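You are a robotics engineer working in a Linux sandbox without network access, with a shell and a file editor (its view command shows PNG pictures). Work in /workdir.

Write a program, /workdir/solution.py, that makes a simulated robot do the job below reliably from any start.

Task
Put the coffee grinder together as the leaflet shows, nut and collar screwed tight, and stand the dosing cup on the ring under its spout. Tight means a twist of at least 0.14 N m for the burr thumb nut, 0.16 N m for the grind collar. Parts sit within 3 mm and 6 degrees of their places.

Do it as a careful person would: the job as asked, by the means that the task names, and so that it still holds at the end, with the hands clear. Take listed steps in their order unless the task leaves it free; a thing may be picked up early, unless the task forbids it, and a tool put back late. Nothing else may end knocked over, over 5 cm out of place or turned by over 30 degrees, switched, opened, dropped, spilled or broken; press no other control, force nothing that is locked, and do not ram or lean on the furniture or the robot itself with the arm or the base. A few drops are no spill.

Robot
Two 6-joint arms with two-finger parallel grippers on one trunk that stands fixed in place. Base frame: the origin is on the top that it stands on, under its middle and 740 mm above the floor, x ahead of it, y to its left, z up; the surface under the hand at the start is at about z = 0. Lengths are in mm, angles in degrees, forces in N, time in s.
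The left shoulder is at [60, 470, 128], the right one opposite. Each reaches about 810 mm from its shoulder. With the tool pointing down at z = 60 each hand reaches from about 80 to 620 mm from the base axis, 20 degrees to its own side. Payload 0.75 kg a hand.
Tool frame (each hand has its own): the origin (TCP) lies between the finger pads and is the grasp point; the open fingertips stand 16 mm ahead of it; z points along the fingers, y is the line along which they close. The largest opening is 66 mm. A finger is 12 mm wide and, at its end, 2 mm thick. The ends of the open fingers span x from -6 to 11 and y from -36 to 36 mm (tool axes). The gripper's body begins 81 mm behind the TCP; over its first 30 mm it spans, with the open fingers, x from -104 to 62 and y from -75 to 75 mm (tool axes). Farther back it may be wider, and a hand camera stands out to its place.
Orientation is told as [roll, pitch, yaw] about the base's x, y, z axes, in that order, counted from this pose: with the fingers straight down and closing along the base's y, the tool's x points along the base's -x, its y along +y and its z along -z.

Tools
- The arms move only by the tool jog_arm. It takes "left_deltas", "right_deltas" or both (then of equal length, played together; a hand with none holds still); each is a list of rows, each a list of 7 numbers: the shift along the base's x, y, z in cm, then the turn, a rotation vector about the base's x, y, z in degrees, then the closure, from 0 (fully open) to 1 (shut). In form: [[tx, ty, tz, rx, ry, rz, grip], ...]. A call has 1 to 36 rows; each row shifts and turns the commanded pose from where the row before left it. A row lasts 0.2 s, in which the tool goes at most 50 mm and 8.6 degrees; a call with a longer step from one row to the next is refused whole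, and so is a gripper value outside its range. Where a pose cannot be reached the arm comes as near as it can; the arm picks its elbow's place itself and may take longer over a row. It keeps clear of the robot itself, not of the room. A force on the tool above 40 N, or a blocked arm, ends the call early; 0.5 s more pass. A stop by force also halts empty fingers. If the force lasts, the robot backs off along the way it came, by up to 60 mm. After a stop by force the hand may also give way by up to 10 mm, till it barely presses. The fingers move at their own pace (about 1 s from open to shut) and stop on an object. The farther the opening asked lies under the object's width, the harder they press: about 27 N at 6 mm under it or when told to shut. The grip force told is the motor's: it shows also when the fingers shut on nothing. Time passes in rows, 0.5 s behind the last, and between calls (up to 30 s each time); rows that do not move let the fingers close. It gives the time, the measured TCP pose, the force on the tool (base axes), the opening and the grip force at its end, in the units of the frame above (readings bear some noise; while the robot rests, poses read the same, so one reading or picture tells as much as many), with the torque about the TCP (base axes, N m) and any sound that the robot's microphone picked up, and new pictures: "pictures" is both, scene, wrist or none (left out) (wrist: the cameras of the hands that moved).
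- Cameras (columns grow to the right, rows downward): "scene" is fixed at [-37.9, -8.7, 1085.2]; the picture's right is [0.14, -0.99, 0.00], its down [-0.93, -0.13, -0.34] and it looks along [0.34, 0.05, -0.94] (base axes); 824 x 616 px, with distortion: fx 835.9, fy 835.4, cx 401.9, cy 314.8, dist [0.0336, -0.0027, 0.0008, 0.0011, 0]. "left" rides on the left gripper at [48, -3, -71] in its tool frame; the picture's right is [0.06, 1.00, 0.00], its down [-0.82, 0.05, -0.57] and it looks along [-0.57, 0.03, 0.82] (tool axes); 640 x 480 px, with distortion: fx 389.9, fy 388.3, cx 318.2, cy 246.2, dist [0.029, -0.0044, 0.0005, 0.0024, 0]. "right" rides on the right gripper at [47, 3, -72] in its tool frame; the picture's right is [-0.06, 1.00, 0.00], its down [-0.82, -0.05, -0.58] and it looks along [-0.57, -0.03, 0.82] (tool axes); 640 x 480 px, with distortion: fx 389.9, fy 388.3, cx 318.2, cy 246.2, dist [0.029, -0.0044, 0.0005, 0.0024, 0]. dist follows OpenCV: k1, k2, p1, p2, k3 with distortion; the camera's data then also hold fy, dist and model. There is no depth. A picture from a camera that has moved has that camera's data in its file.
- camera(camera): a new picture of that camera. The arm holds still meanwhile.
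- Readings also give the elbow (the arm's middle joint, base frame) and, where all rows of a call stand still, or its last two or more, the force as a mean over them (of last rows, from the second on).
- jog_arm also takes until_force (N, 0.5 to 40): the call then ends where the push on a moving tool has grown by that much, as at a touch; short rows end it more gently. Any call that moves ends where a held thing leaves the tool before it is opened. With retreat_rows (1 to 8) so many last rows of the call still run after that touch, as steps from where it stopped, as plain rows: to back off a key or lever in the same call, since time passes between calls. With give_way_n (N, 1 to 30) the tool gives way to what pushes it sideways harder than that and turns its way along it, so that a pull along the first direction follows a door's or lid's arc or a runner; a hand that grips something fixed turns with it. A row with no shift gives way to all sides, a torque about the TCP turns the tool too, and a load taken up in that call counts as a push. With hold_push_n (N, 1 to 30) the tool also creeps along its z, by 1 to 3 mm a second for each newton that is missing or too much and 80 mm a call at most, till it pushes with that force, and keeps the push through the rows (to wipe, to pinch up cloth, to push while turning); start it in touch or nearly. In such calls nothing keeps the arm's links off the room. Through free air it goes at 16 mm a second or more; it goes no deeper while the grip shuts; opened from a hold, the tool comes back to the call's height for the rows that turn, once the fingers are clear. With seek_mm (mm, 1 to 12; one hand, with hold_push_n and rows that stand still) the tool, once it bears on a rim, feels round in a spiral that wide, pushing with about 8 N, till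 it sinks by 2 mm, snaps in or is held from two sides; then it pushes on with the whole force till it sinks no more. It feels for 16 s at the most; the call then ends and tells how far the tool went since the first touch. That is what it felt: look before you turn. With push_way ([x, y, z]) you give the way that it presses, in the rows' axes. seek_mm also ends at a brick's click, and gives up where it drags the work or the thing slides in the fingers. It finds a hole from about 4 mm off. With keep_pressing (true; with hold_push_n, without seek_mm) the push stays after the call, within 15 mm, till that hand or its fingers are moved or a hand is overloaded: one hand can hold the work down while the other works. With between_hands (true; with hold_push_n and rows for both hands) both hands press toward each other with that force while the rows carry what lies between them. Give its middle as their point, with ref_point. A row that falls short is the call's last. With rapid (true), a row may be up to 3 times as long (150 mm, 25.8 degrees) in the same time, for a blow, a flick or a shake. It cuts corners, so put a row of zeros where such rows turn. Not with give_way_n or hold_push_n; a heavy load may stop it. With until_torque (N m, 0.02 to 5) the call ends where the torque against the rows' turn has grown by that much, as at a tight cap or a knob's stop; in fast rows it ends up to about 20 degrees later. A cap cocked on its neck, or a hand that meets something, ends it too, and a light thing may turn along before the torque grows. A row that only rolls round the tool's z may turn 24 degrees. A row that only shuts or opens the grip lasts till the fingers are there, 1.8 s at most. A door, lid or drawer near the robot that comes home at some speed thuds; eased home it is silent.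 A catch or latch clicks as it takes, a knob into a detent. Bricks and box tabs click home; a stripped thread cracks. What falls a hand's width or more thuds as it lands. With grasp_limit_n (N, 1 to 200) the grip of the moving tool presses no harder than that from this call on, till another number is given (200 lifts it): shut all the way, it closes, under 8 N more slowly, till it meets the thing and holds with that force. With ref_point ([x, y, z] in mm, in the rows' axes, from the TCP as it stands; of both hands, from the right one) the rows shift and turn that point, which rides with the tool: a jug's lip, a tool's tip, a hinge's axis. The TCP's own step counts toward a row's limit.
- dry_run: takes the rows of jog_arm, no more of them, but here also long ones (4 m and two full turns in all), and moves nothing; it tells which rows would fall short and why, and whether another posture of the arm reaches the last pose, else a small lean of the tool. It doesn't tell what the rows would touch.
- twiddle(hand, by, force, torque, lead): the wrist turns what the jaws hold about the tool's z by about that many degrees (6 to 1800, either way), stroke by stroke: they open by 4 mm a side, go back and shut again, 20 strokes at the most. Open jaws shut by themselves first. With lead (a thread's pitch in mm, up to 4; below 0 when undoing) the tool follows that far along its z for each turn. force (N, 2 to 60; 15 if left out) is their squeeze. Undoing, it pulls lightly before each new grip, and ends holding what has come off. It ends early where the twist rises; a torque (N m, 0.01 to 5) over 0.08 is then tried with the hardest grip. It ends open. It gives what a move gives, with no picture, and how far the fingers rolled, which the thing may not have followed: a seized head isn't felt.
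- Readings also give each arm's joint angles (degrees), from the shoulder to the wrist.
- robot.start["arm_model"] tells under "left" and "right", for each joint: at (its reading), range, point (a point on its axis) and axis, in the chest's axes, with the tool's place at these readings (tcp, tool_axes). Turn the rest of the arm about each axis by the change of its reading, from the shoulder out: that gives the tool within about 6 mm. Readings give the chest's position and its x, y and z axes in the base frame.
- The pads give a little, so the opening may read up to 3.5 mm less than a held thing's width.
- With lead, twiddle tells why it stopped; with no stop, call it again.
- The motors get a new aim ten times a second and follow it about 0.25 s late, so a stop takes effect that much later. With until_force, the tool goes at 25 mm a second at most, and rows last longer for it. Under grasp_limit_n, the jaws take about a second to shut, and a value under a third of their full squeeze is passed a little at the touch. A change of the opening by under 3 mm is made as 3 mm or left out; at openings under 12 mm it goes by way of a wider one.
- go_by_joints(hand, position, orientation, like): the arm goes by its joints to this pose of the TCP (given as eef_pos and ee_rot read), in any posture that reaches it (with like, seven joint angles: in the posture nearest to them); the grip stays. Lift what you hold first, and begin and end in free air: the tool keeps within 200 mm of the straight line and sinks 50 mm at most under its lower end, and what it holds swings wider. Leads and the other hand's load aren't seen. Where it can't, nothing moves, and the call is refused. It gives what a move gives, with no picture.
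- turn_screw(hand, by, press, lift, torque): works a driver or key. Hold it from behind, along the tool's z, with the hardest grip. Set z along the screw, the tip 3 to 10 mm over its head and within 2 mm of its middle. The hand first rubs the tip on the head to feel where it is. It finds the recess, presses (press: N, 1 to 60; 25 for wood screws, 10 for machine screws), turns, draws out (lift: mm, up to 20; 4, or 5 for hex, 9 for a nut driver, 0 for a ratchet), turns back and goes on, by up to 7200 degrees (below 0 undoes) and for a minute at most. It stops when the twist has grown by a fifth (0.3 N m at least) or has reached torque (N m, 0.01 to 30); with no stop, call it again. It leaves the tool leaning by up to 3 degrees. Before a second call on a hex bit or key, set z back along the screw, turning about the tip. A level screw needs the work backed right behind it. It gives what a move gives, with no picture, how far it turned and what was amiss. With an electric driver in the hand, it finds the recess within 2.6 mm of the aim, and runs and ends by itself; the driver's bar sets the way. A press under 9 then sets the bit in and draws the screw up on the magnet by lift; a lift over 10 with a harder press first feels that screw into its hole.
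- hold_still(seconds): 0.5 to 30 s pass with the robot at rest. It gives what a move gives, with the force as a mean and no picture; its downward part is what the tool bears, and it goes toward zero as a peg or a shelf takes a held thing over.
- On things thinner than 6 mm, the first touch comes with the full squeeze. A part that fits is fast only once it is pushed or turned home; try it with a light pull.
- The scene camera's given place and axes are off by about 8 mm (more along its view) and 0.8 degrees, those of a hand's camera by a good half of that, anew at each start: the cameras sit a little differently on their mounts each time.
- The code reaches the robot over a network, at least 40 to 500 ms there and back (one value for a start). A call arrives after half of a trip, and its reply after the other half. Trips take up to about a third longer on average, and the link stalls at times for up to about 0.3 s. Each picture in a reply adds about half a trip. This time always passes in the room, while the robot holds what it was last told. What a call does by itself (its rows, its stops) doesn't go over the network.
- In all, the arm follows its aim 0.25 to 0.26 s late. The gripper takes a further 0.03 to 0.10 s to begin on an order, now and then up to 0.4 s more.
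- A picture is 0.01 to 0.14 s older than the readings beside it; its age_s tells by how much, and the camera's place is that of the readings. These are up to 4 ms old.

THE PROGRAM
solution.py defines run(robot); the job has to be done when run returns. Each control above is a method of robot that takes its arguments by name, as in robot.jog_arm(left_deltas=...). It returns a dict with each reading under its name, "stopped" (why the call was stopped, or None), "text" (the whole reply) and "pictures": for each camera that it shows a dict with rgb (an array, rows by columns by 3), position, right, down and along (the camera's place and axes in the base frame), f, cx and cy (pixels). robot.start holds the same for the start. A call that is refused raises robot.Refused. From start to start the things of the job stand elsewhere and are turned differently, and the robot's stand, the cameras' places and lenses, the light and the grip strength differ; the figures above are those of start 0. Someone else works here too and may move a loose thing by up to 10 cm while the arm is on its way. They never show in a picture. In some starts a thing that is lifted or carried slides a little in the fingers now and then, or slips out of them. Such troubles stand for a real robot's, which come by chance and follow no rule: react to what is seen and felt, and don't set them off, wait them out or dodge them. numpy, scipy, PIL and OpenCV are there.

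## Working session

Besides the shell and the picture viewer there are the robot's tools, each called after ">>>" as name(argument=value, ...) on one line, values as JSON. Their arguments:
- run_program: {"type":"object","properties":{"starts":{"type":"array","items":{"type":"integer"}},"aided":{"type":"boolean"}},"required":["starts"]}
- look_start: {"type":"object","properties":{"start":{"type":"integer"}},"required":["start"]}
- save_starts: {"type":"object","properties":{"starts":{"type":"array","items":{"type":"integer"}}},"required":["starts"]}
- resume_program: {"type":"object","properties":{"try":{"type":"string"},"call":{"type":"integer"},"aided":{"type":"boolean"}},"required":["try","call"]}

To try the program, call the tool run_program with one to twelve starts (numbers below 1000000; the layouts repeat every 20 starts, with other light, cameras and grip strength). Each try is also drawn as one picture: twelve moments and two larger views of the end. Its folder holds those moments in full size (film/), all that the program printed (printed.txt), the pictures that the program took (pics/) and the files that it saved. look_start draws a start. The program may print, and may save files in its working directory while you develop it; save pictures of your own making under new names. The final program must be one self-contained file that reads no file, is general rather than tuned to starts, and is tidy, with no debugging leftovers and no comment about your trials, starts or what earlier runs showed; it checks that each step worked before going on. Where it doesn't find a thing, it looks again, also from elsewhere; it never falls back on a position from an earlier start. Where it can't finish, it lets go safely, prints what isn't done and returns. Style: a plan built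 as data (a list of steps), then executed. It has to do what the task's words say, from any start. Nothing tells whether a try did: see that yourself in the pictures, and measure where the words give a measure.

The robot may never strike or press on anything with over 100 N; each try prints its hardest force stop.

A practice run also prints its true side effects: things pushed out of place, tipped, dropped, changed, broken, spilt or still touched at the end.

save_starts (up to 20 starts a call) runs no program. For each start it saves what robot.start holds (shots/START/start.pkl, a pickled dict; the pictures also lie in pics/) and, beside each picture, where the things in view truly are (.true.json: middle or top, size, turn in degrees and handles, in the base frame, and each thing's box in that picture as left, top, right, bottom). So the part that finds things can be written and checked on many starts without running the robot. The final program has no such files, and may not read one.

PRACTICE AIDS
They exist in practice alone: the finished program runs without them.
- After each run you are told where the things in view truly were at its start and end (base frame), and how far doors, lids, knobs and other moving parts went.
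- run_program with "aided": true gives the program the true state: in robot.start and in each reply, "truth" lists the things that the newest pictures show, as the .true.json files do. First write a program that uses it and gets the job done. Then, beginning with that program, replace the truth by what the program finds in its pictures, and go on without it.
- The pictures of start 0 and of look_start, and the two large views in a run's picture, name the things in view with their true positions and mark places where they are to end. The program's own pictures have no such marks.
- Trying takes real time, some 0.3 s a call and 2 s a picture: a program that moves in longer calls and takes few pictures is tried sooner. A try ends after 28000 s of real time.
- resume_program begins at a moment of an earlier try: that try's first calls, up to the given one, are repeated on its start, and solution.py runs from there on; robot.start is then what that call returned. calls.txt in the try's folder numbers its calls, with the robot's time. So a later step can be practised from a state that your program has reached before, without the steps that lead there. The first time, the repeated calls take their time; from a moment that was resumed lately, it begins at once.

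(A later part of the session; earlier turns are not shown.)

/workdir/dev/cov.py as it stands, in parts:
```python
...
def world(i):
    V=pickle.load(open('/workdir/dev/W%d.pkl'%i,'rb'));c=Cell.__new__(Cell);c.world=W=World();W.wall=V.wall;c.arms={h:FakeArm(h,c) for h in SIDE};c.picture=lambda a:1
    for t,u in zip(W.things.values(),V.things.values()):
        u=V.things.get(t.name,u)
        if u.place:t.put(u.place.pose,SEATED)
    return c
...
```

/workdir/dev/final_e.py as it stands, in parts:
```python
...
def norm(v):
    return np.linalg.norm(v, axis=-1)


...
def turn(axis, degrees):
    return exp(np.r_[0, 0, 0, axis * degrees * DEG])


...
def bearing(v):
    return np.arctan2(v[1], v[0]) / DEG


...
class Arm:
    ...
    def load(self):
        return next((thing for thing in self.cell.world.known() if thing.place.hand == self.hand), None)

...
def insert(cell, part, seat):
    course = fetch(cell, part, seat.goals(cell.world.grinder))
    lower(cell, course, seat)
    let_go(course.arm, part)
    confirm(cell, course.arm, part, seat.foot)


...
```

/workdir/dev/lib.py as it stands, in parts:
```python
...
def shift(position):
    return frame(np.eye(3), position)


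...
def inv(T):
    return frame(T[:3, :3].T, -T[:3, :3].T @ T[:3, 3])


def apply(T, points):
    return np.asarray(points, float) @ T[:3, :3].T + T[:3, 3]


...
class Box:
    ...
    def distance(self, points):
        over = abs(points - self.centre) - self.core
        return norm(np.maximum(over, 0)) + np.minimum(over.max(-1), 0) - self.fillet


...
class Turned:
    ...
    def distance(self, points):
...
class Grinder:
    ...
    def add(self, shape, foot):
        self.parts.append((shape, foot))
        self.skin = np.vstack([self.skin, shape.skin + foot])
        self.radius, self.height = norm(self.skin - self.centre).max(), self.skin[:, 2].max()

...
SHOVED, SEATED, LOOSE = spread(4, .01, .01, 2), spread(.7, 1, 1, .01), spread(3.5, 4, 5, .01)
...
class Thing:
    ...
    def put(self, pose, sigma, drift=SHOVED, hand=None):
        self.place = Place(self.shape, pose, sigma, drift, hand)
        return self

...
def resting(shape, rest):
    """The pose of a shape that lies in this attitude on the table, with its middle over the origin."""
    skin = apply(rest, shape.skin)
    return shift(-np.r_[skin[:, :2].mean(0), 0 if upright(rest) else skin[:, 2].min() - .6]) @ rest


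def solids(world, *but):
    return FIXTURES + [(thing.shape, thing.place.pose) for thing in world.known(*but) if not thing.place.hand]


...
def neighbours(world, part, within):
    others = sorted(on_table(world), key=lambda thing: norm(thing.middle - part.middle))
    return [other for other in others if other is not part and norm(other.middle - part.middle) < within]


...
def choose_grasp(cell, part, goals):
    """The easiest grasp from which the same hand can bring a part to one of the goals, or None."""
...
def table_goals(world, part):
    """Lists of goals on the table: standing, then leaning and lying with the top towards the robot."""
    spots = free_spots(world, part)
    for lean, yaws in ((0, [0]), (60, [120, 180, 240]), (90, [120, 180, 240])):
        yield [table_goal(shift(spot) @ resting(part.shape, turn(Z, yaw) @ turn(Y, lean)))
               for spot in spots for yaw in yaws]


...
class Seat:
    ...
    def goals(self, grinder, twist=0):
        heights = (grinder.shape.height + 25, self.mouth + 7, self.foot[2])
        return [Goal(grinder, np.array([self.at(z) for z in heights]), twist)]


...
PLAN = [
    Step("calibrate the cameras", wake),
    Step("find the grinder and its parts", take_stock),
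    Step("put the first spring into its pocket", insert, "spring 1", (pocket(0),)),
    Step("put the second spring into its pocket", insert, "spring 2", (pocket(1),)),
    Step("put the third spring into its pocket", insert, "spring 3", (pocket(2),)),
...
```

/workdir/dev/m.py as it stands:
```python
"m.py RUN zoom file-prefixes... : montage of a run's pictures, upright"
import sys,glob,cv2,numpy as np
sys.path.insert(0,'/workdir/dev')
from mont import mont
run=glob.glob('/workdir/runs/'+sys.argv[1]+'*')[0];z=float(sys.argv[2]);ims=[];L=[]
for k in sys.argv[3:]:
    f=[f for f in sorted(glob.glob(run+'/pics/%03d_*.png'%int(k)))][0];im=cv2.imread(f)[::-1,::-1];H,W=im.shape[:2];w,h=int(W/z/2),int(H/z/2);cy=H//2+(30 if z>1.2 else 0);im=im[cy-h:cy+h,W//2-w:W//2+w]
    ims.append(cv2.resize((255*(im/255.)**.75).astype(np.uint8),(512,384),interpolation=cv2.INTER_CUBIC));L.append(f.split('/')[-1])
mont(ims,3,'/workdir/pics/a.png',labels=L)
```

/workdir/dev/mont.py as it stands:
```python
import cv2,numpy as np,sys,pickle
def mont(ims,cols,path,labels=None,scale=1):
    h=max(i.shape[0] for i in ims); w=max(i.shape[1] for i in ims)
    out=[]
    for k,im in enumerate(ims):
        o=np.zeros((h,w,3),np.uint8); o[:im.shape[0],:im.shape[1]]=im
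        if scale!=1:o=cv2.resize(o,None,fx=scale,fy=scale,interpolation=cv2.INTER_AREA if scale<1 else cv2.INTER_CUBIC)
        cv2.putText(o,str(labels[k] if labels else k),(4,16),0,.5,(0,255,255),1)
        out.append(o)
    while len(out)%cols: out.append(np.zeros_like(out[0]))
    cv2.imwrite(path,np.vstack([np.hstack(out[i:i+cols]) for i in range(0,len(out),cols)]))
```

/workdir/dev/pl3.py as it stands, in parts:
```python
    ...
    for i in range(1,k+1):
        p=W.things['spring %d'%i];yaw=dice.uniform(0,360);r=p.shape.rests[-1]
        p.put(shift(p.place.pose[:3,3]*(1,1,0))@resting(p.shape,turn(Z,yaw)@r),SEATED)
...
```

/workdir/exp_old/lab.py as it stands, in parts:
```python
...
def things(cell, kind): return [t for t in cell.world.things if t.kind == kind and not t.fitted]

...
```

View /workdir/pics/a1.png

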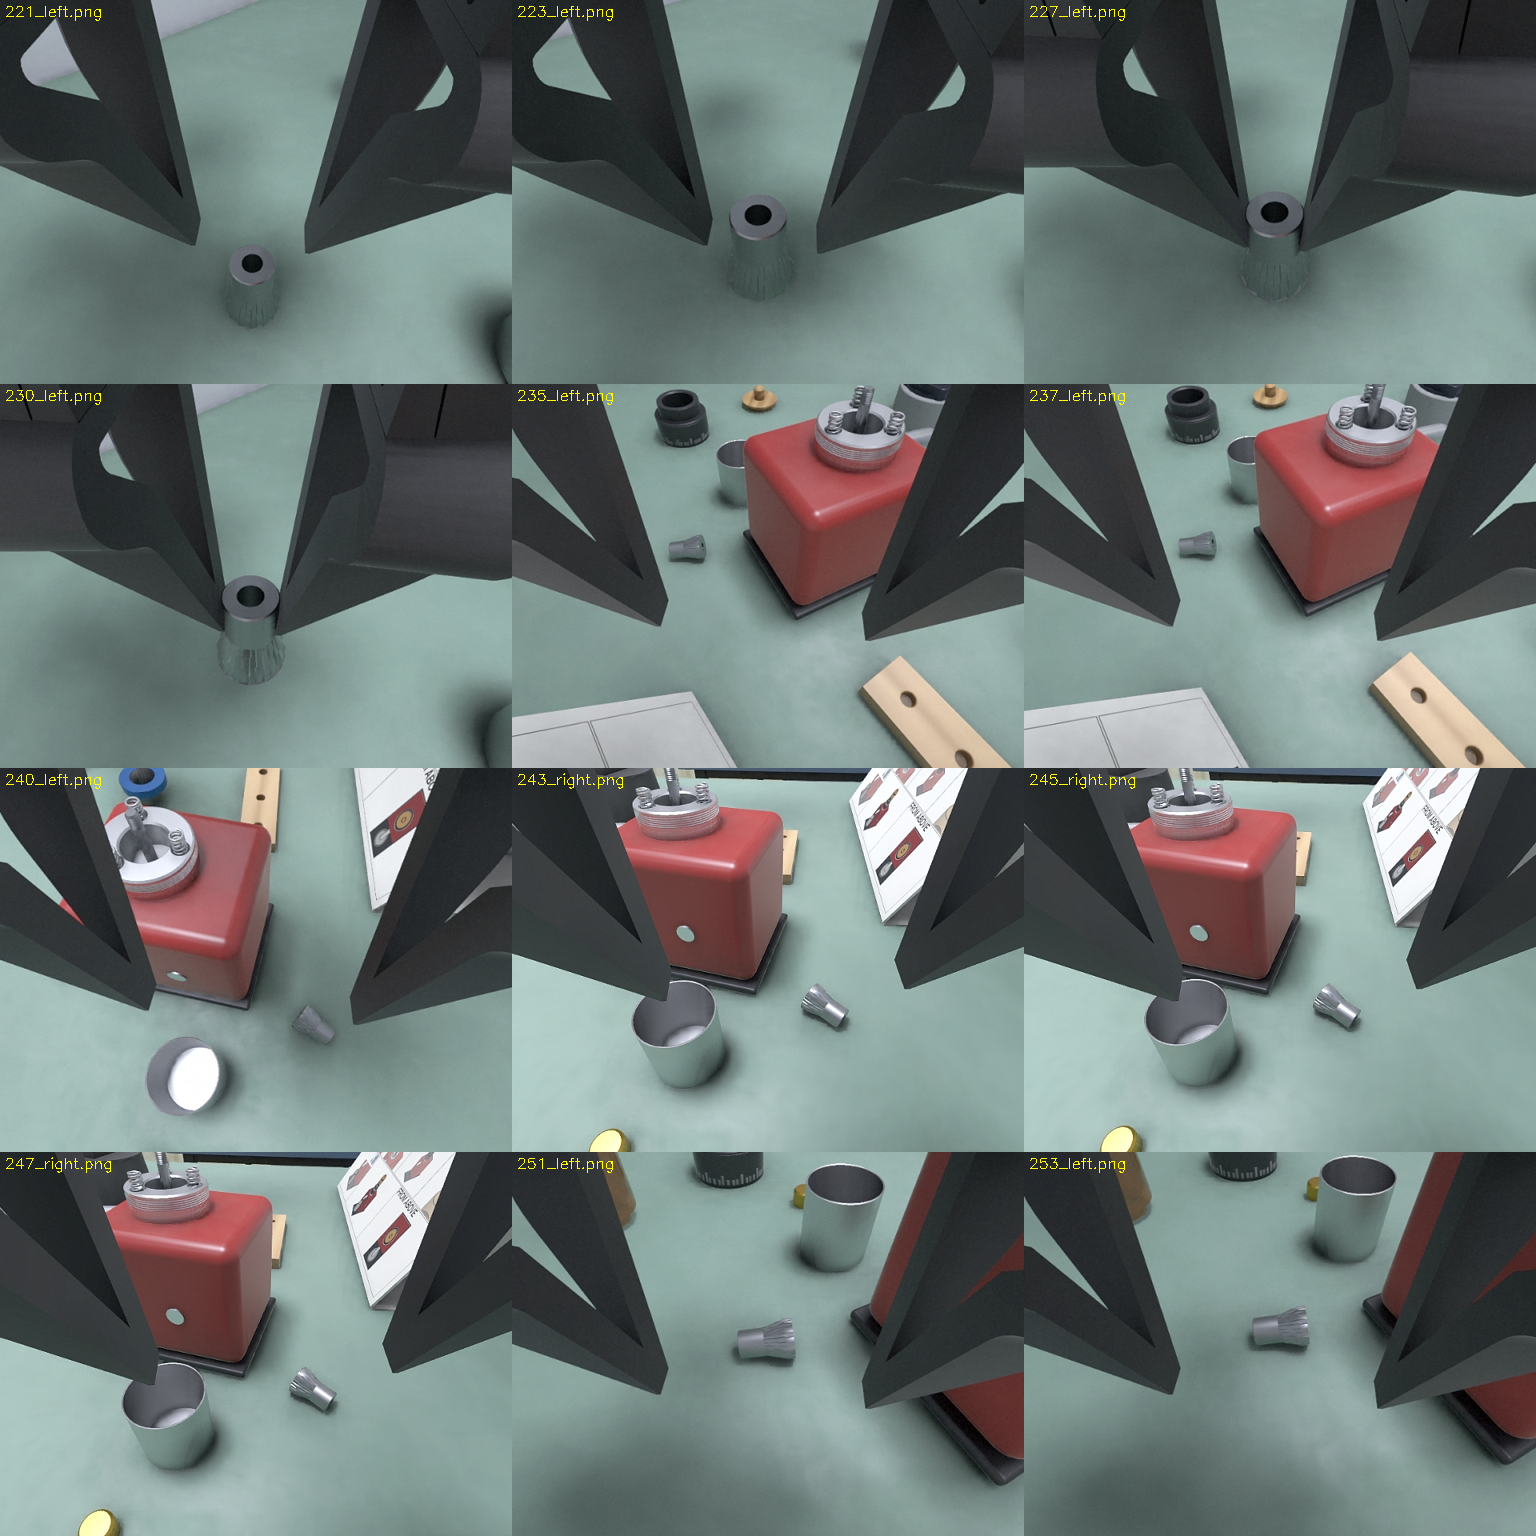

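```bash
cd /workdir && python3 dev/m.py 052_start248 1 372 375 378 380 384 386 388 390 392 394 397 399 && cp pics/a.png pics/a1.png;  python3 dev/m.py 052_start248 1 401 404 406 408 410 412 414 417 419 421 424 426 && cp pics/a.png pics/a2.png; python3 dev/m.py 052_start248 1 428 431 433 436 439 445 447 449 452 454 456 460 && cp pics/a.png pics/a3.png
```

```text
(no output)
```

View /workdir/pics/a3.png

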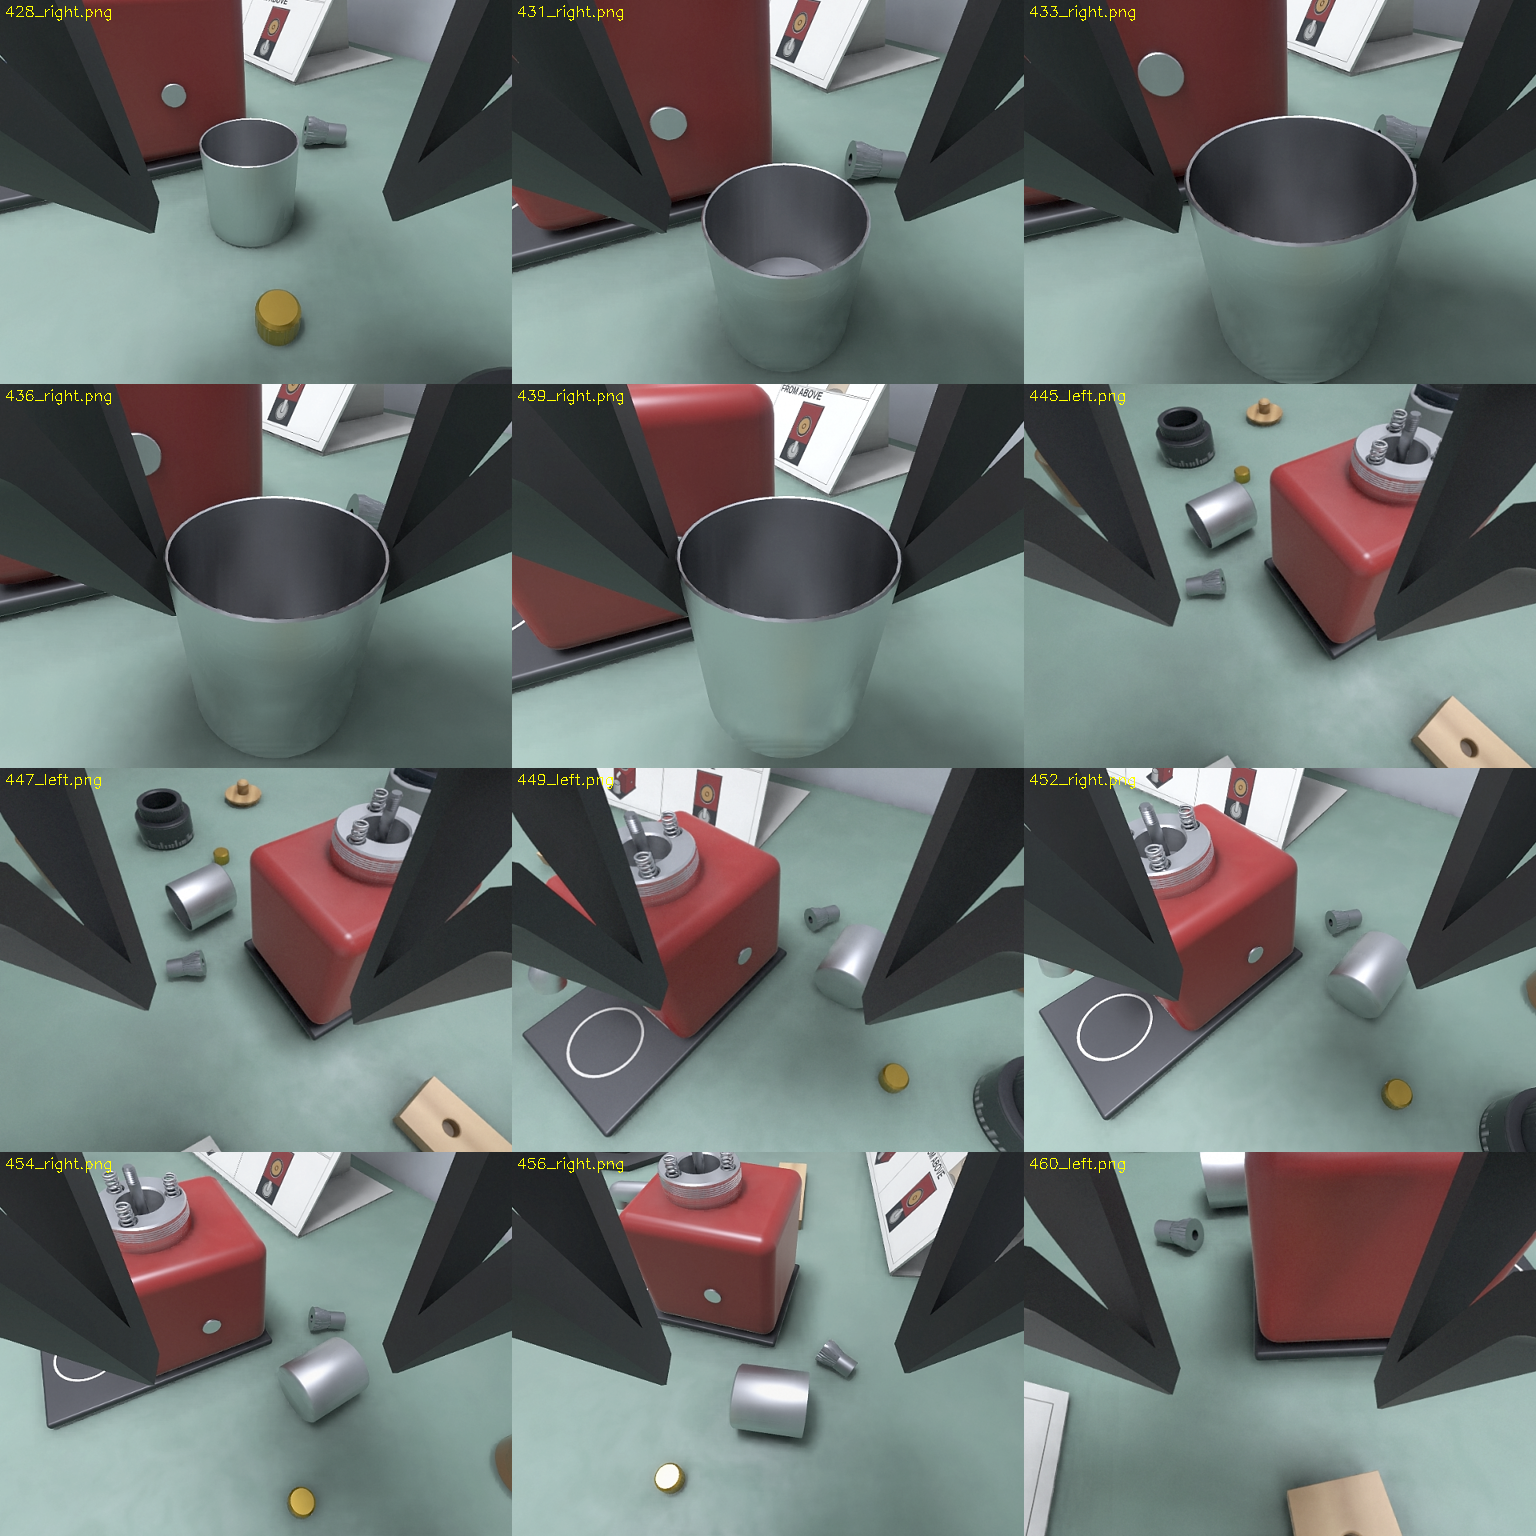

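```bash
cd /workdir && cat dev/inner.py | head -40; cat dev/cov.py; cat dev/cupoff.py; cat dv.sh mk.sh ev2.sh; cat build.py; ls src exp; python3 dev/inner.py 052
```

```text
"inner.py RUN: per start, the last picture of the nut turning and pictures near the ring's set-down"
import sys,glob,cv2,json,numpy as np,os
sys.path.insert(0,'/workdir/dev')
from mont import mont
ims=[];L=[]
for r in sorted(glob.glob('/workdir/runs/'+sys.argv[1]+'_start*')):
    fs=sorted(glob.glob(r+'/pics/*_left.png')+glob.glob(r+'/pics/*_right.png'),key=lambda f:int(os.path.basename(f).split('_')[0]))
    # the first picture in which the ring is held (big blue), then the next of the other camera
    held=None
    for i,f in enumerate(fs):
        im=cv2.imread(f).astype(int)
        blue=((im[...,0]-im[...,2]>35)&(im[...,0]-im[...,1]>20)).mean()
        if blue>.045 and i>70: held=i;break
    hand=fs[held].split('_')[-1]
    j=next(k for k in range(held,len(fs)) if not fs[k].endswith(hand))
    im=cv2.imread(fs[j])[::-1,::-1];H,W=im.shape[:2];im=im[H//2-60:H//2+150,W//2-140:W//2+140]
    ims.append(cv2.resize((255*(im/255.)**.7).astype(np.uint8),(420,315),interpolation=cv2.INTER_CUBIC));L.append(r[-3:]+' '+os.path.basename(fs[j]))
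mont(ims,4,'/workdir/pics/inner.png',labels=L)
"offline: can a part that was moved by up to 10 cm be confirmed, scouted and fetched?"
import os;os.environ['OMP_NUM_THREADS']='1'
import sys,pickle,time;sys.path.insert(0,'/workdir/dev')
import lib_cov as L
from lib_cov import *
L.note=lambda *a:None
class FakeArm(Arm):
    q=property(lambda s:RESTING[s.hand]);opening=66
    def travel(s,q):pass
def world(i):
    V=pickle.load(open('/workdir/dev/W%d.pkl'%i,'rb'));c=Cell.__new__(Cell);c.world=W=World();W.wall=V.wall;c.arms={h:FakeArm(h,c) for h in SIDE};c.picture=lambda a:1
    for t,u in zip(W.things.values(),V.things.values()):
        u=V.things.get(t.name,u)
        if u.place:t.put(u.place.pose,SEATED)
    return c
def goals(c,st,p):
    G=c.world.grinder
    return cup_goals(c,p) if st.skill is stand_cup else st.details[0].goals(G) if st.skill is insert else st.details[0].start.goals(G,FIRST_TURN)
def trial(c,st,p):
    n=len(pictures_around(c,p.middle,190+p.shape.radius));how=0
    for how,some in enumerate((goals(c,st,p),*table_goals(c.world,p))):
        g=choose_grasp(c,p,some)
        if g:break
    else:return 'NOGRASP near %s'%[(o.name,round(float(norm(o.middle-p.middle)))) for o in neighbours(c.world,p,110)]
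    arm,pose=g.arm,g.on(p);yaw,tilt=bearing(pose[:3,1])-90,max(np.arcsin(pose[2,0])/-DEG,0);side=np.sign((bearing(p.middle-arm.rig.shoulder)-yaw+180)%360-179.9)
    v=[viewpoint(arm,p.middle,d+p.width/2,y,t) is not None for d,y,t in((190,yaw+55*side,tilt),(160,yaw,tilt))]
    return ('FEWVIEWS %d '%n if n<2 else '')+('NOSCOUT ' if not any(v) else '')+('via%d'%how if how>1 else '')
def one(i):
    c=world(i);W=c.world;dice=np.random.default_rng(i);out=[];N=0
    for st in PLAN[2:]:
        p=W.things[st.part];home=p.place.pose
        for a in dice.uniform(0,72)+np.arange(0,360,72):
            pose=shift(95*turn(Z,a)[:3,0])@home;skin=apply(pose,p.shape.skin)
            if min(s.distance(apply(inv(w),skin)).min() for s,w in solids(W,p))<20 or pose[0,3]<W.wall-TABLE_DEPTH+60 or pose[0,3]>W.wall-60 or abs(pose[1,3])>600:continue
            p.put(pose,SEATED);r=trial(c,st,p);N+=1
            if r:out.append('  %s (%d,%d) reach %d wall %d: %s'%(p.name,*pose[:2,3],min(norm(p.middle-g.shoulder) for g in W.rigs.values()),W.wall-pose[0,3],r))
        if st.skill is not stand_cup:
            d=st.details[0];W.grinder.shape.add(p.shape,d.foot if st.skill is insert else d.end*Z);del W.things[p.name]
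    return '\n'.join(['%d: %d trials'%(i,N)]+out)
if __name__=='__main__':
    from multiprocessing import Pool
    for l in Pool(2).imap(one,[int(a) for a in sys.argv[1:]] or range(20,40)):print(l,flush=True)
import numpy as np
D={133:((501,-21,72),(474,-13),(564,-42)),160:((281,-40,-88),(309,-39),(217,-41)),161:((307,-8,-29),(320.5,16.5),(277,-64)),162:((280,3,-84),(307.5,6),(216,-3)),
163:((284,-73,89),(256,-73),(351,-74)),164:((202,65,179),(201.5,37.3),(204,130)),165:((307,48,-90),(335,48),(242,49)),166:((326,-40,-120),(350,-53.7),(271,-7)),
167:((239,133,-87),(267,133.5),(174,131)),170:((362,50,-90),(390,50),(298,50)),173:((503,-30,67),(478,-19.6),(563,-55)),174:((487,-74,130),(466,-92.6),(539,-32)),
168:((280,131,-101),(307,125.6),(215,143)),169:((236,-12,95),(208,-15),(299,-7)),171:((325,117,92),(297.5,115.7),(392,119)),172:((232,35,-90),(260,35),(167,35)),
175:((233,-155,-75),(260,-148),(171,-170)),176:((214,111,-21),(224,137),(191,52)),177:((433,-41,12),(427,-13.6),(446,-104)),178:((245,28,96),(217,26),(309,36)),
179:((282,87,-85),(310,88.7),(217,80)),186:((326,-39,-120),(350,-53),(271,-6)),193:((501,-27,70),(474.4,-17),(566,-49)),194:((488,-73,130),(466.6,-91),(538,-31))}
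O=[]
for k,((x,y,a),ax,c) in D.items():
    a=np.radians(a);u=np.array([np.sin(a),-np.cos(a)]);v=np.array([np.cos(a),np.sin(a)])
    mid=(np.array([x,y])+np.array(ax)+27.7*u)/2
    d=np.array(c)-mid-(93.3-27.7)*u;O.append((d@u,d@v));print(k,'out %.1f side %.1f  |%.1f|'%(d@u,d@v,np.hypot(*d)))
print(np.mean(O,0),np.median(O,0))
#!/bin/sh
# dv.sh N [exp]: dev build as dev/curN.py, solution.py = stub
cd /workdir; ./mk.sh ${2:-all} && cp dev/cur.py dev/cur$1.py && printf 'import sys\nsys.path.insert(0, "/workdir/dev")\nfrom cur%s import run\n' $1 > solution.py
#!/bin/sh
# mk.sh eN : dev build; solution.py becomes a stub that imports dev/cur.py (so state can be pickled)
cd /workdir; python3 build.py exp/rec.py exp/run.py exp/lab.py exp/$1.py && mv solution.py dev/cur.py && (cd /tmp; python3 -B -c "import sys;sys.path.insert(0,'/workdir/dev');import cur")
printf 'import sys\nsys.path.insert(0, "/workdir/dev")\nfrom cur import run\n' > solution.py
#!/bin/sh
# ev2.sh RUN: the mishaps in a dev run's logs
for r in /workdir/runs/$1_*; do echo "${r##*_}: $(grep -h "TROUBLE\|LOOK OVER\|REFUSED\|BLOCKED\|SET DOWN\|MAKE ROOM\|seek ->" $r/log.txt | cut -c1-75 | sed 's/^ *//;s/ \[.*//;s/TROUBLE/T:/' | tr '\n' ';')"; done
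"build.py [final | exp.py ...]: concatenates src/*.py to dev/lib.py and to solution.py"
import sys,glob,re
src=''.join(open(f).read() for f in sorted(glob.glob('/workdir/src/*.py')))
open('/workdir/dev/lib.py','w').write(src)
if sys.argv[1:]==['final']:
    open('/workdir/solution.py','w').write(re.sub(r'(?m)^ *note\(.*\n','',src))
elif len(sys.argv)>1:
    open('/workdir/solution.py','w').write(src+''.join('\n\n'+open(f).read() for f in sys.argv[1:]))
exp:
all.py
crowd.py
cup.py
drop.py
e1.py
e21.py
g1.py
lab.py
rec.py
run.py
stale.py
topple.py

src:
10_geometry.py
20_shapes.py
30_vision.py
40_world.py
50_motion.py
55_finding.py
60_planning.py
70_skills.py
80_plan.pyTraceback (most recent call last):
  File "/workdir/dev/inner.py", line 14, in <module>
    hand=fs[held].split('_')[-1]
         ~~^^^^^^
TypeError: list indices must be integers or slices, not NoneType
```

```bash
cd /workdir && sed -i "s/^    hand=fs\[held\]/    if held is None: continue\n    hand=fs[held]/" dev/inner.py && python3 dev/inner.py 052 && cat > dev/ends.py <<'E'
"ends.py RUN: the large end view of each film"
import sys,glob,cv2,numpy as np
sys.path.insert(0,'/workdir/dev')
from mont import mont
ims=[];L=[]
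for r in sorted(glob.glob('/workdir/runs/'+sys.argv[1]+'_start*')):
    f=sorted(glob.glob(r+'/film/*.png'))[-1];im=cv2.imread(f);H,W=im.shape[:2]
    ims.append(cv2.resize(im[int(.2*H):int(.8*H),int(.2*W):int(.8*W)],(420,315),interpolation=cv2.INTER_CUBIC));L.append(r[-3:])
mont(ims,4,'/workdir/pics/ends.png',labels=L)
E
python3 dev/ends.py 052
cat > dev/cupoff2.py <<'E'
import numpy as np
def show(D):
  for k,((x,y,a),ax,c) in D.items():
    a=np.radians(a);u=np.array([np.sin(a),-np.cos(a)]);v=np.array([np.cos(a),np.sin(a)])
    mid=(np.array([x,y])+np.array(ax)+27.7*u)/2
    d=np.array(c)-mid-(93.3-27.7)*u;print(k,'out %.1f side %.1f  |%.1f|'%(d@u,d@v,np.hypot(*d)))
if __name__=='__main__':show({240:((281,-39,-88),(309,-38.7),(216,-42)),241:((305,-6,-28),(318.7,18.3),(274,-63)),243:((284,-73,89),(256,-72),(350,-74)),245:((307,46,-89),(335,47),(242,46)),246:((326,-40,-120),(349,-54),(270,-7)),249:((242,-24,88),(214,-23.3),(307,-27)),250:((362,50,-90),(389.7,50),(297,50)),253:((501,-22,72),(474.7,-12.3),(562,-40)),254:((487,-74,130),(466,-92),(538,-33)),255:((241,-151,-75),(268.3,-144),(178,-168)),257:((431,-38,10),(426,-10.5),(443,-101))})
E
python3 dev/cupoff2.py
```

```text
240 out -0.4 side 0.4  |0.6|
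241 out -0.6 side -1.0  |1.1|
243 out 0.6 side -0.1  |0.6|
245 out -0.5 side -0.9  |1.0|
246 out -1.0 side -0.9  |1.3|
249 out -0.4 side -0.6  |0.7|
250 out -0.6 side -0.0  |0.6|
253 out -1.9 side 1.2  |2.2|
254 out -0.2 side -1.2  |1.2|
255 out -0.1 side -0.0  |0.1|
257 out -1.3 side 1.0  |1.7|
```

View /workdir/pics/inner.png

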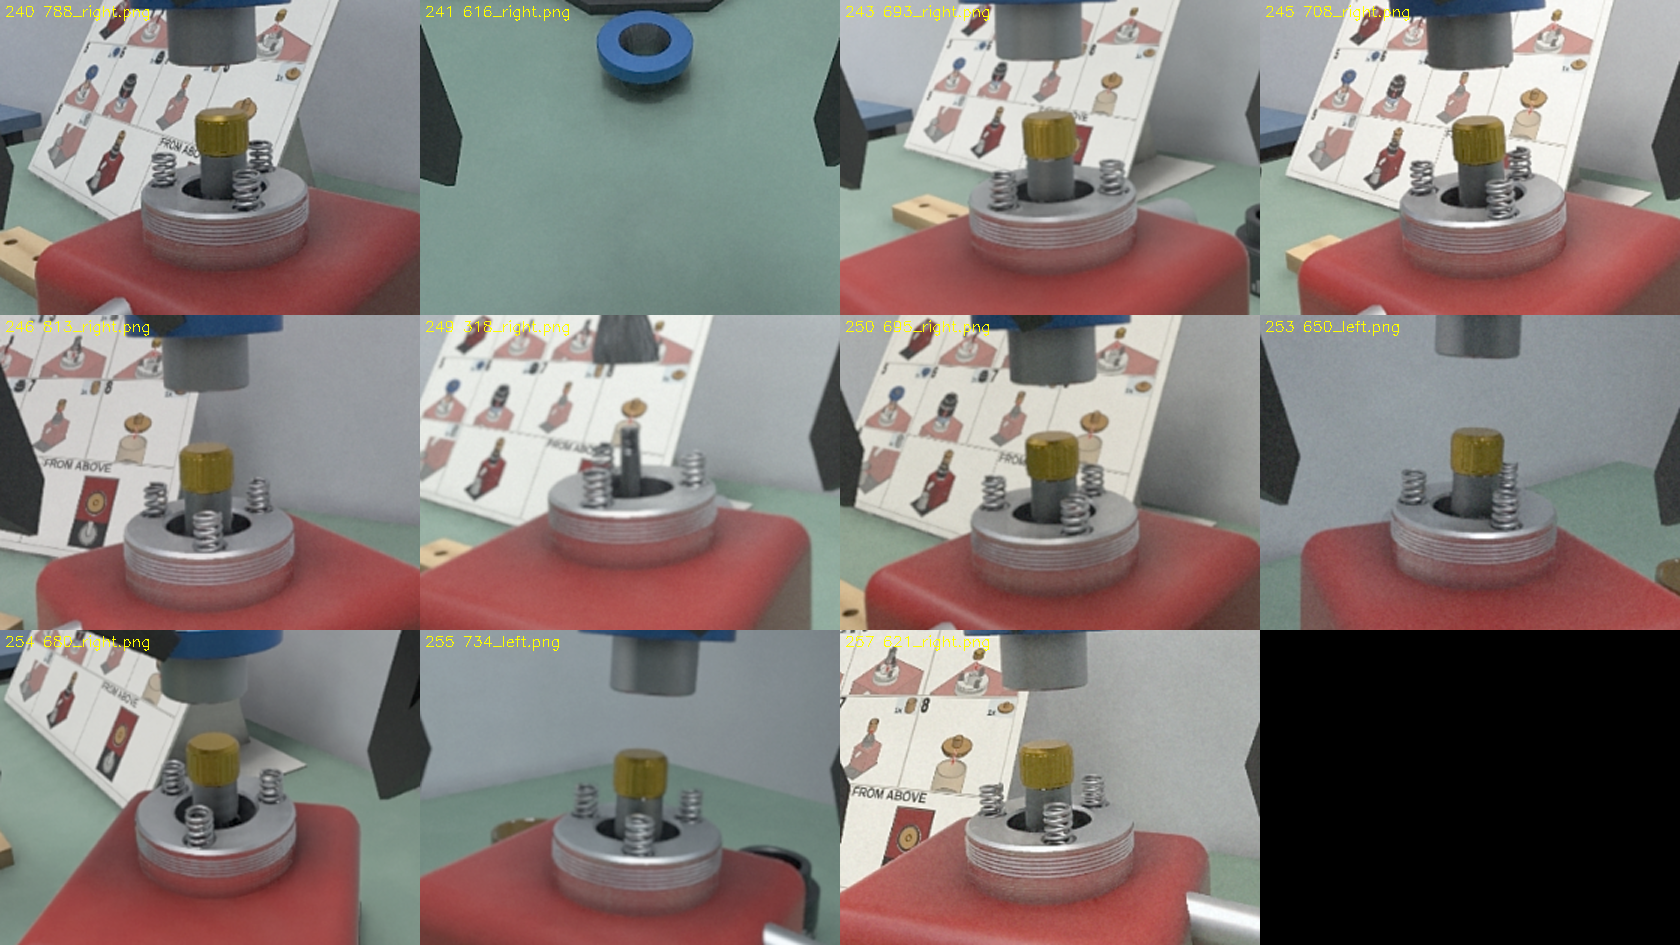

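View /workdir/pics/ends.png

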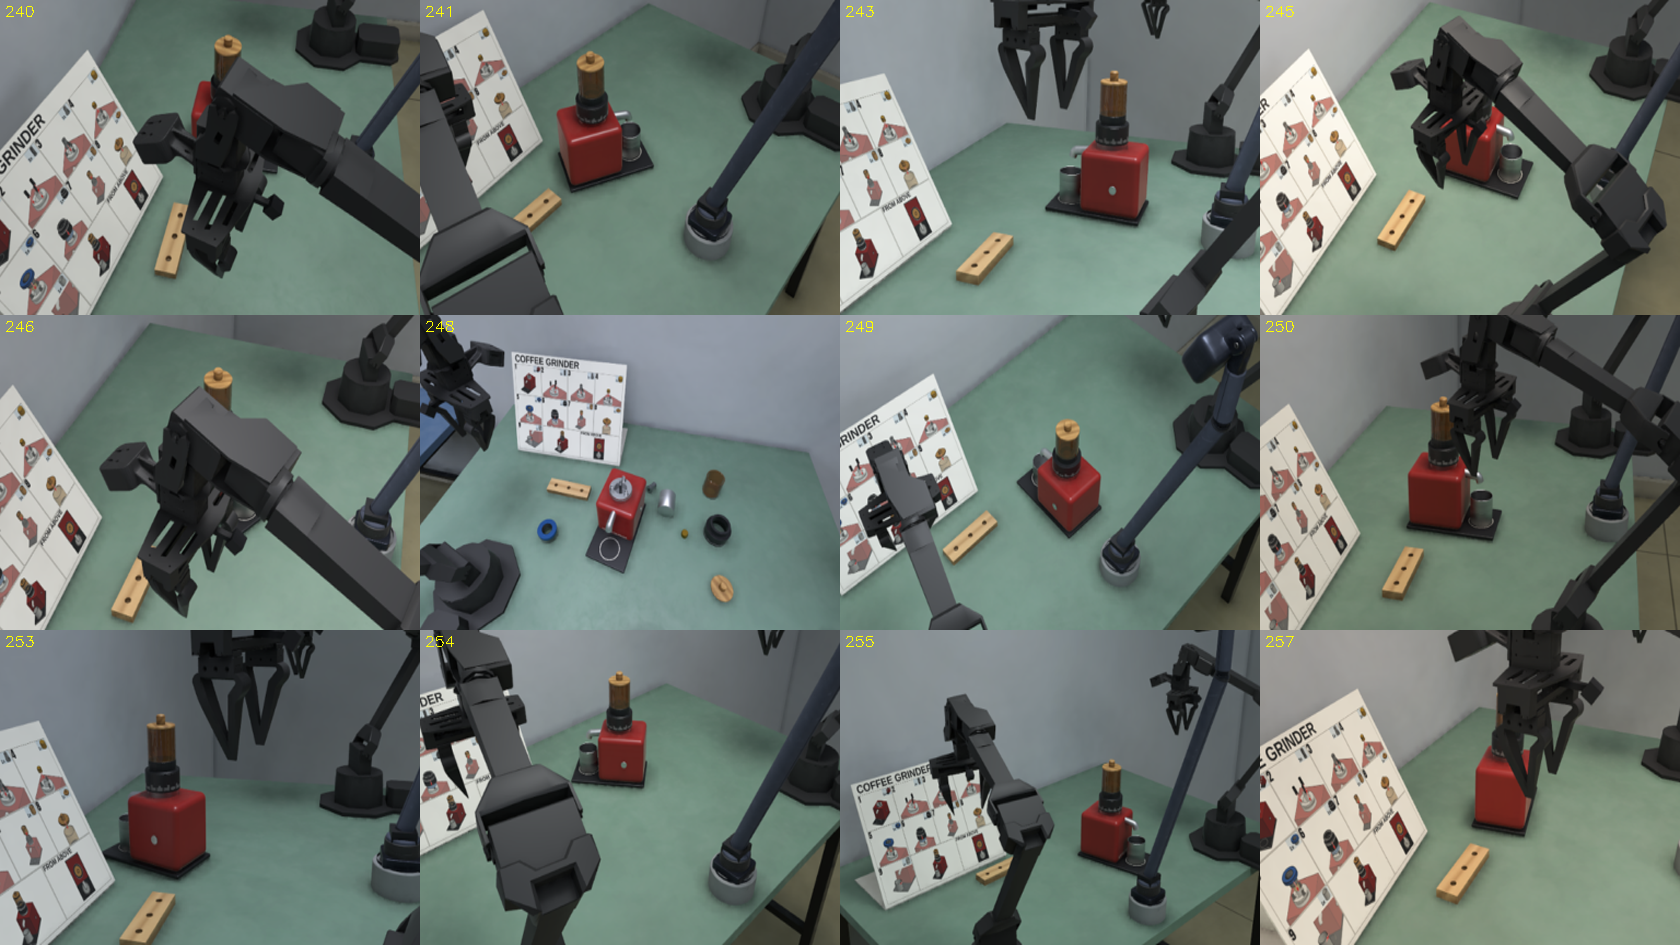

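```bash
cd /workdir && cat > dev/tops.py <<'E'
"tops.py RUN starts...: the last pictures that show much of the lid's oak, and last with brass"
import sys,glob,cv2,numpy as np,os
sys.path.insert(0,'/workdir/dev')
from mont import mont
ims=[];L=[]
for s in sys.argv[2:]:
    r='/workdir/runs/%s_start%s'%(sys.argv[1],s)
    fs=sorted(glob.glob(r+'/pics/*_left.png')+glob.glob(r+'/pics/*_right.png'),key=lambda f:int(os.path.basename(f).split('_')[0]))
    def share(f,k):
        im=cv2.imread(f).astype(int);b,g,R=im[...,0],im[...,1],im[...,2]
        return [((R-b>50)&(R-g>15)&(g-b>25)).mean(),((b-R>35)&(b-g>20)).mean()][k]
    oak=[f for f in fs[-22:] if share(f,0)>.004]
    blue=[i for i,f in enumerate(fs) if i>len(fs)*.5 and share(f,1)>.03]
    for f in [oak[-1],fs[-1]]+[fs[blue[-1]]]:
        im=cv2.imread(f)[::-1,::-1];ims.append(cv2.resize((255*(im/255.)**.75).astype(np.uint8),(420,315)));L.append(s+' '+os.path.basename(f))
mont(ims,3,'/workdir/pics/a.png',labels=L)
E
python3 dev/tops.py 052 245 257 241 249
cat > dev/cov2.py <<'E'
"offline: can a part that fell over near its way be fetched?"
import os;os.environ['OMP_NUM_THREADS']='1'
import sys,pickle,time;sys.path.insert(0,'/workdir/dev')
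from cov import *
def graspable(c,st,p):
    for how,some in enumerate((*table_goals(c.world,p),goals(c,st,p))):
        if choose_grasp(c,p,some):return True
    return False
def cases(i,n=3):
    c=world(i);W=c.world;dice=np.random.default_rng(i)
    for st in PLAN[2:]:
        p=W.things[st.part];home=p.place.pose;G=W.grinder.place.pose[:3,3];k=0
        while k<n:
            spot=home[:3,3]+(G-home[:3,3])*dice.uniform(0,.8)+np.r_[dice.normal(size=2)*30,0];spot[2]=0
            rest=p.shape.rests[1+dice.integers(len(p.shape.rests)-1)]
            pose=shift(spot)@resting(p.shape,rest);skin=apply(pose,p.shape.skin)
            if min(s.distance(apply(inv(w),skin)).min() for s,w in solids(W,p))<3:continue
            k+=1;p.put(pose,SEATED);yield c,st,p
        if st.skill is not stand_cup:
            d=st.details[0];W.grinder.shape.add(p.shape,d.foot if st.skill is insert else d.end*Z);del W.things[p.name]
def one(i):
    out=[]
    for c,st,p in cases(i):
        W=c.world;ok=graspable(c,st,p);how='ok'
        if not ok:
            near=[(o,o.place) for o in neighbours(W,p,110) if o.width]
            for o,_ in near:o.place=None
            how='crowd' if near and graspable(c,st,p) else 'NO'
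            for o,pl in near:o.place=pl
        gap=W.grinder.shape.distance(apply(inv(W.grinder.place.pose)@p.place.pose,p.shape.skin)).min()
        out.append((i,p.name,how,round(float(gap)),round(float(p.place.pose[2,2]),2),p.place.pose))
    return out
if __name__=='__main__':
    from multiprocessing import Pool
    R=[]
    for l in Pool(2).imap(one,[int(a) for a in sys.argv[1:]] or range(20,40)):R+=l;print(l[0][0],[r[1:5] for r in l if r[2]!='ok'],flush=True)
    pickle.dump(R,open('/workdir/dev/cov2.pkl','wb'))
E
python3 build.py; cp dev/lib.py dev/lib_cov.py; timeout 550 python3 dev/cov2.py 20 21 22 23 24 25 26 28
```

```text
20 [('spring 2', 'NO', 49, 0.0), ('spring 3', 'NO', 59, 0.0)]
21 [('spring 3', 'NO', 11, 0.0), ('spring 3', 'NO', 9, 0.0)]
22 [('spring 1', 'crowd', 119, 0.0), ('spring 1', 'crowd', 110, 0.0), ('spring 2', 'NO', 18, 0.0), ('spring 3', 'NO', 87, 0.0), ('cone burr', 'NO', 17, -0.13), ('cone burr', 'NO', 39, -0.13)]
23 [('spring 2', 'NO', 12, 0.0), ('spring 2', 'crowd', 26, 0.0)]
24 []
25 [('spring 1', 'crowd', 47, 0.0), ('lid', 'NO', 10, -0.78)]
26 [('spring 1', 'crowd', 196, 0.0), ('spring 3', 'NO', 41, 0.0)]
28 [('lid', 'crowd', 14, -0.78)]
```

View /workdir/pics/a.png

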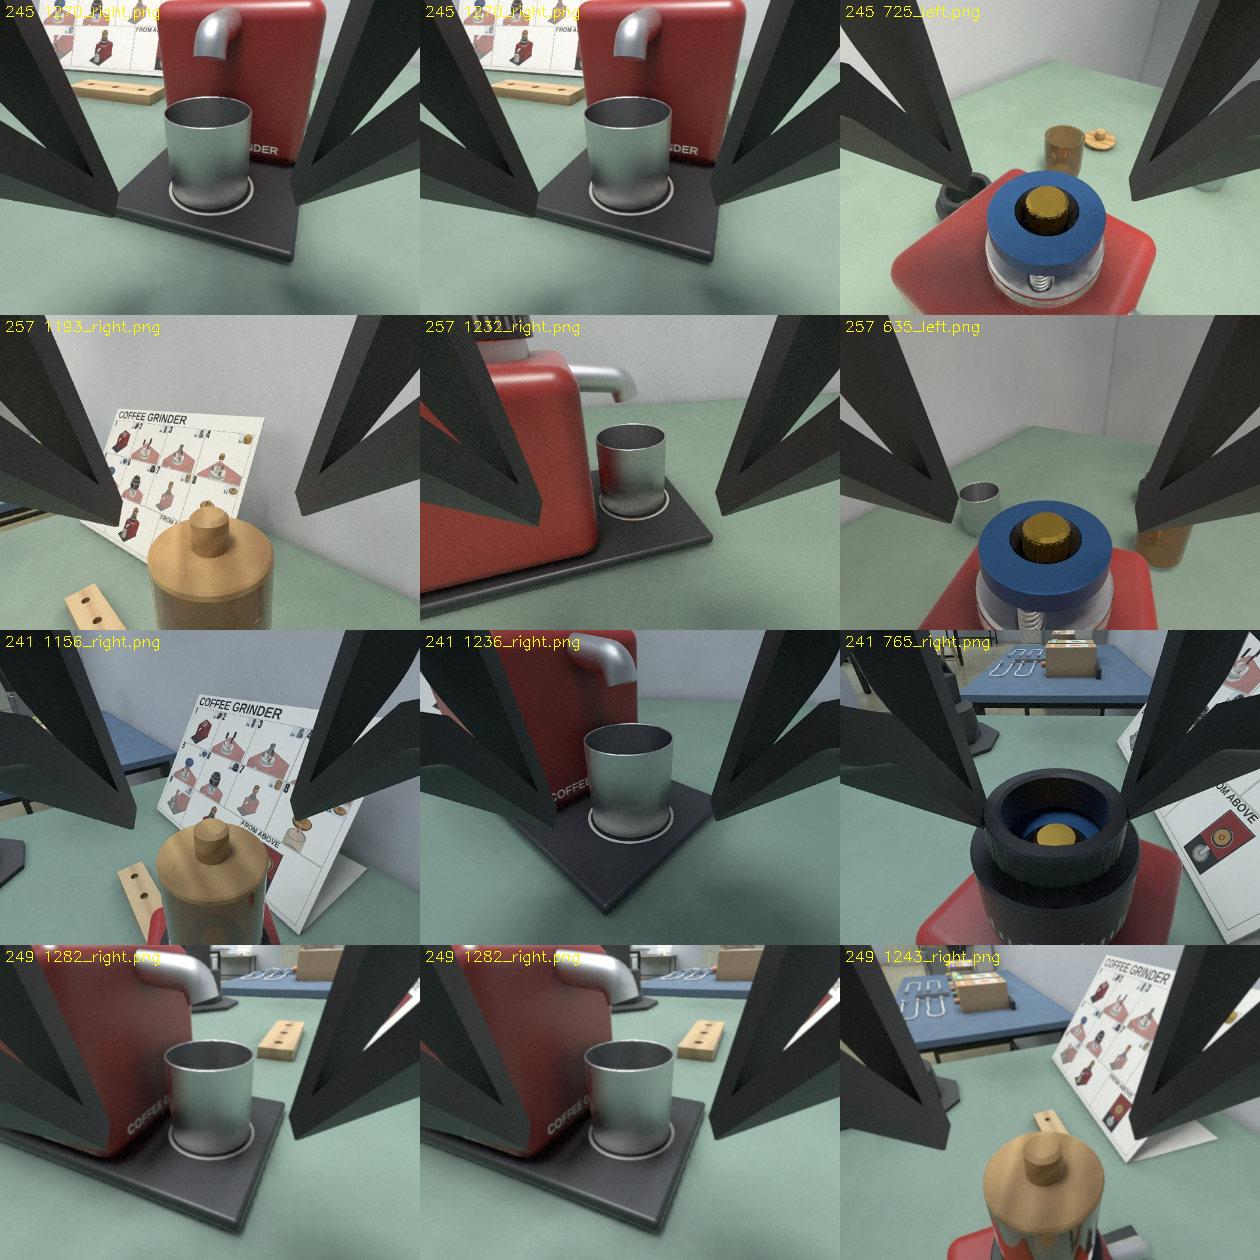

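```bash
cd /workdir && cat dev/ed.py; grep -n "best_grasp\|choose_grasp" src/*.py; cat > dev/cov3.py <<'E'
"offline: which askew angles make the ungraspable cases graspable?"
from cov2 import *
def askew(c,st,p,angles):
    pose=p.place.pose;pv=shift(apply(pose,p.pinch*Z));res=[]
    for a in angles:
        p.place.pose=pv@turn(Z,a)@inv(pv)@pose
        if graspable(c,st,p):res.append(a)
    p.place.pose=pose;return res
R=pickle.load(open('/workdir/dev/cov2.pkl','rb'))
def one(i):
    out=[]
    for (c,st,p),r in zip(cases(i),[r for r in R if r[0]==i]):
        if r[2]!='ok':
            W=c.world;a=askew(c,st,p,(20,-20,40,-40,60,-60,90));b=None
            if not any(abs(x)<=40 for x in a):
                near=[(o,o.place) for o in neighbours(W,p,110) if o.width]
                for o,_ in near:o.place=None
                b=askew(c,st,p,(20,-20,40,-40,60,-60,90))
                for o,pl in near:o.place=pl
            out.append('%s %s %s gap %d: %s | %s near %s'%(i,p.name,r[2],r[3],a,b,[(o.name,round(float(norm(o.middle-p.middle)))) for o in neighbours(W,p,130)]))
    return '\n'.join(out)
if __name__=='__main__':
    from multiprocessing import Pool
    for l in Pool(2).imap(one,sorted({r[0] for r in R})):print(l,flush=True)
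    c=world(28);W=c.world;p=W.things['cone burr'];st=PLAN[5]
    for n in (1,2,3):del W.things['spring %d'%n]
    print(W.grinder.place.pose[:3,3])
    for yaw in (-30,-40,-50,-60):
        rest=[r for r in p.shape.rests[1:] if abs(r[2,2])<.2][0];rest=turn(Z,yaw-bearing(rest[:3,2]))@rest
        p.put(shift([439,38,0])@resting(p.shape,rest),SEATED);print(yaw,askew(c,st,p,(0,20,-20,40,-40,60,-60)))
E
cd dev && time timeout 570 python3 cov3.py
```

```text
def sub(f,a,b):
    f='/workdir/src/'+f+('' if f.endswith('.py') else '.py') if '/' not in f else f
    s=open(f).read();assert s.count(a)==1,(f,s.count(a),a);open(f,'w').write(s.replace(a,b))
def cut(f,start,end,b):
    "replaces from start up to (not including) end; end None = to the file's end"
    f='/workdir/src/'+f+('' if f.endswith('.py') else '.py') if '/' not in f else f
    s=open(f).read();assert s.count(start)==1,(f,s.count(start),start);i=s.index(start);j=len(s) if end is None else s.index(end,i+1);open(f,'w').write(s[:i]+b+s[j:])
src/60_planning.py:105:def best_grasp(arm, part, hold):
src/60_planning.py:126:def choose_grasp(cell, part, goals):
src/60_planning.py:132:        taking, grasp = best_grasp(arm, part, hold)
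src/70_skills.py:252:        grasp = other.width and choose_grasp(cell, other, next(table_goals(cell.world, other)))
src/70_skills.py:267:            grasps = (choose_grasp(cell, part, some) for some in (goals, *table_goals(cell.world, part)))
20 spring 2 NO gap 49: [-20, 40, -40, 60, -60, 90] | None near [('spring 3', 79), ('thumb nut', 83)]
20 spring 3 NO gap 59: [20, -20, 40, -40, 60, -60, 90] | None near []
21 spring 3 NO gap 11: [20, 40, 60, 90] | None near [('thumb nut', 66), ('spring block', 103)]
21 spring 3 NO gap 9: [-20, 40, -40, 60, -60, 90] | None near [('thumb nut', 103), ('spring block', 108)]
22 spring 1 crowd gap 119: [90] | [20, -20, 40, -40, 60, -60, 90] near [('ring burr', 17), ('spring block', 104)]
22 spring 1 crowd gap 110: [60, -60, 90] | [20, -20, 40, -40, 60, -60, 90] near [('ring burr', 24), ('spring block', 87)]
22 spring 2 NO gap 18: [60, -60, 90] | [60, -60, 90] near []
22 spring 3 NO gap 87: [-40, -60, 90] | None near [('cone burr', 58)]
22 cone burr NO gap 17: [-40, 60, -60, 90] | None near [('ring burr', 114), ('spring block', 128)]
22 cone burr NO gap 39: [40, -40, 60, -60, 90] | None near [('spring block', 104), ('ring burr', 125)]
23 spring 2 NO gap 12: [-20, -40, 90] | None near [('cup', 87)]
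23 spring 2 crowd gap 26: [-20, 60] | None near [('cup', 69), ('thumb nut', 87), ('spring 3', 88)]

25 spring 1 crowd gap 47: [20, -20, 40, 60, -60, 90] | None near [('spring 2', 25), ('spring 3', 124)]
25 lid NO gap 10: [40, 60, 90] | None near []
26 spring 1 crowd gap 196: [40, -40, 60, -60, 90] | None near [('ring burr', 30), ('thumb nut', 126)]
26 spring 3 NO gap 41: [-20, 40, 60, -60, 90] | None near []
28 lid crowd gap 14: [] | [-20, -40, -60] near [('cup', 55)]
[3.02355228e+02 1.21523505e+02 2.52468504e-01]
-30 [0, 20, -20, 40, -40, 60, -60]
-40 [0, -20, 40, -40, 60, -60]
-50 [0, 20, -20, 40, -40, 60, -60]
-60 [0, 20, -20, -40, 60, -60]
real	3m18.899s
user	6m7.763s
sys	0m4.482s
```

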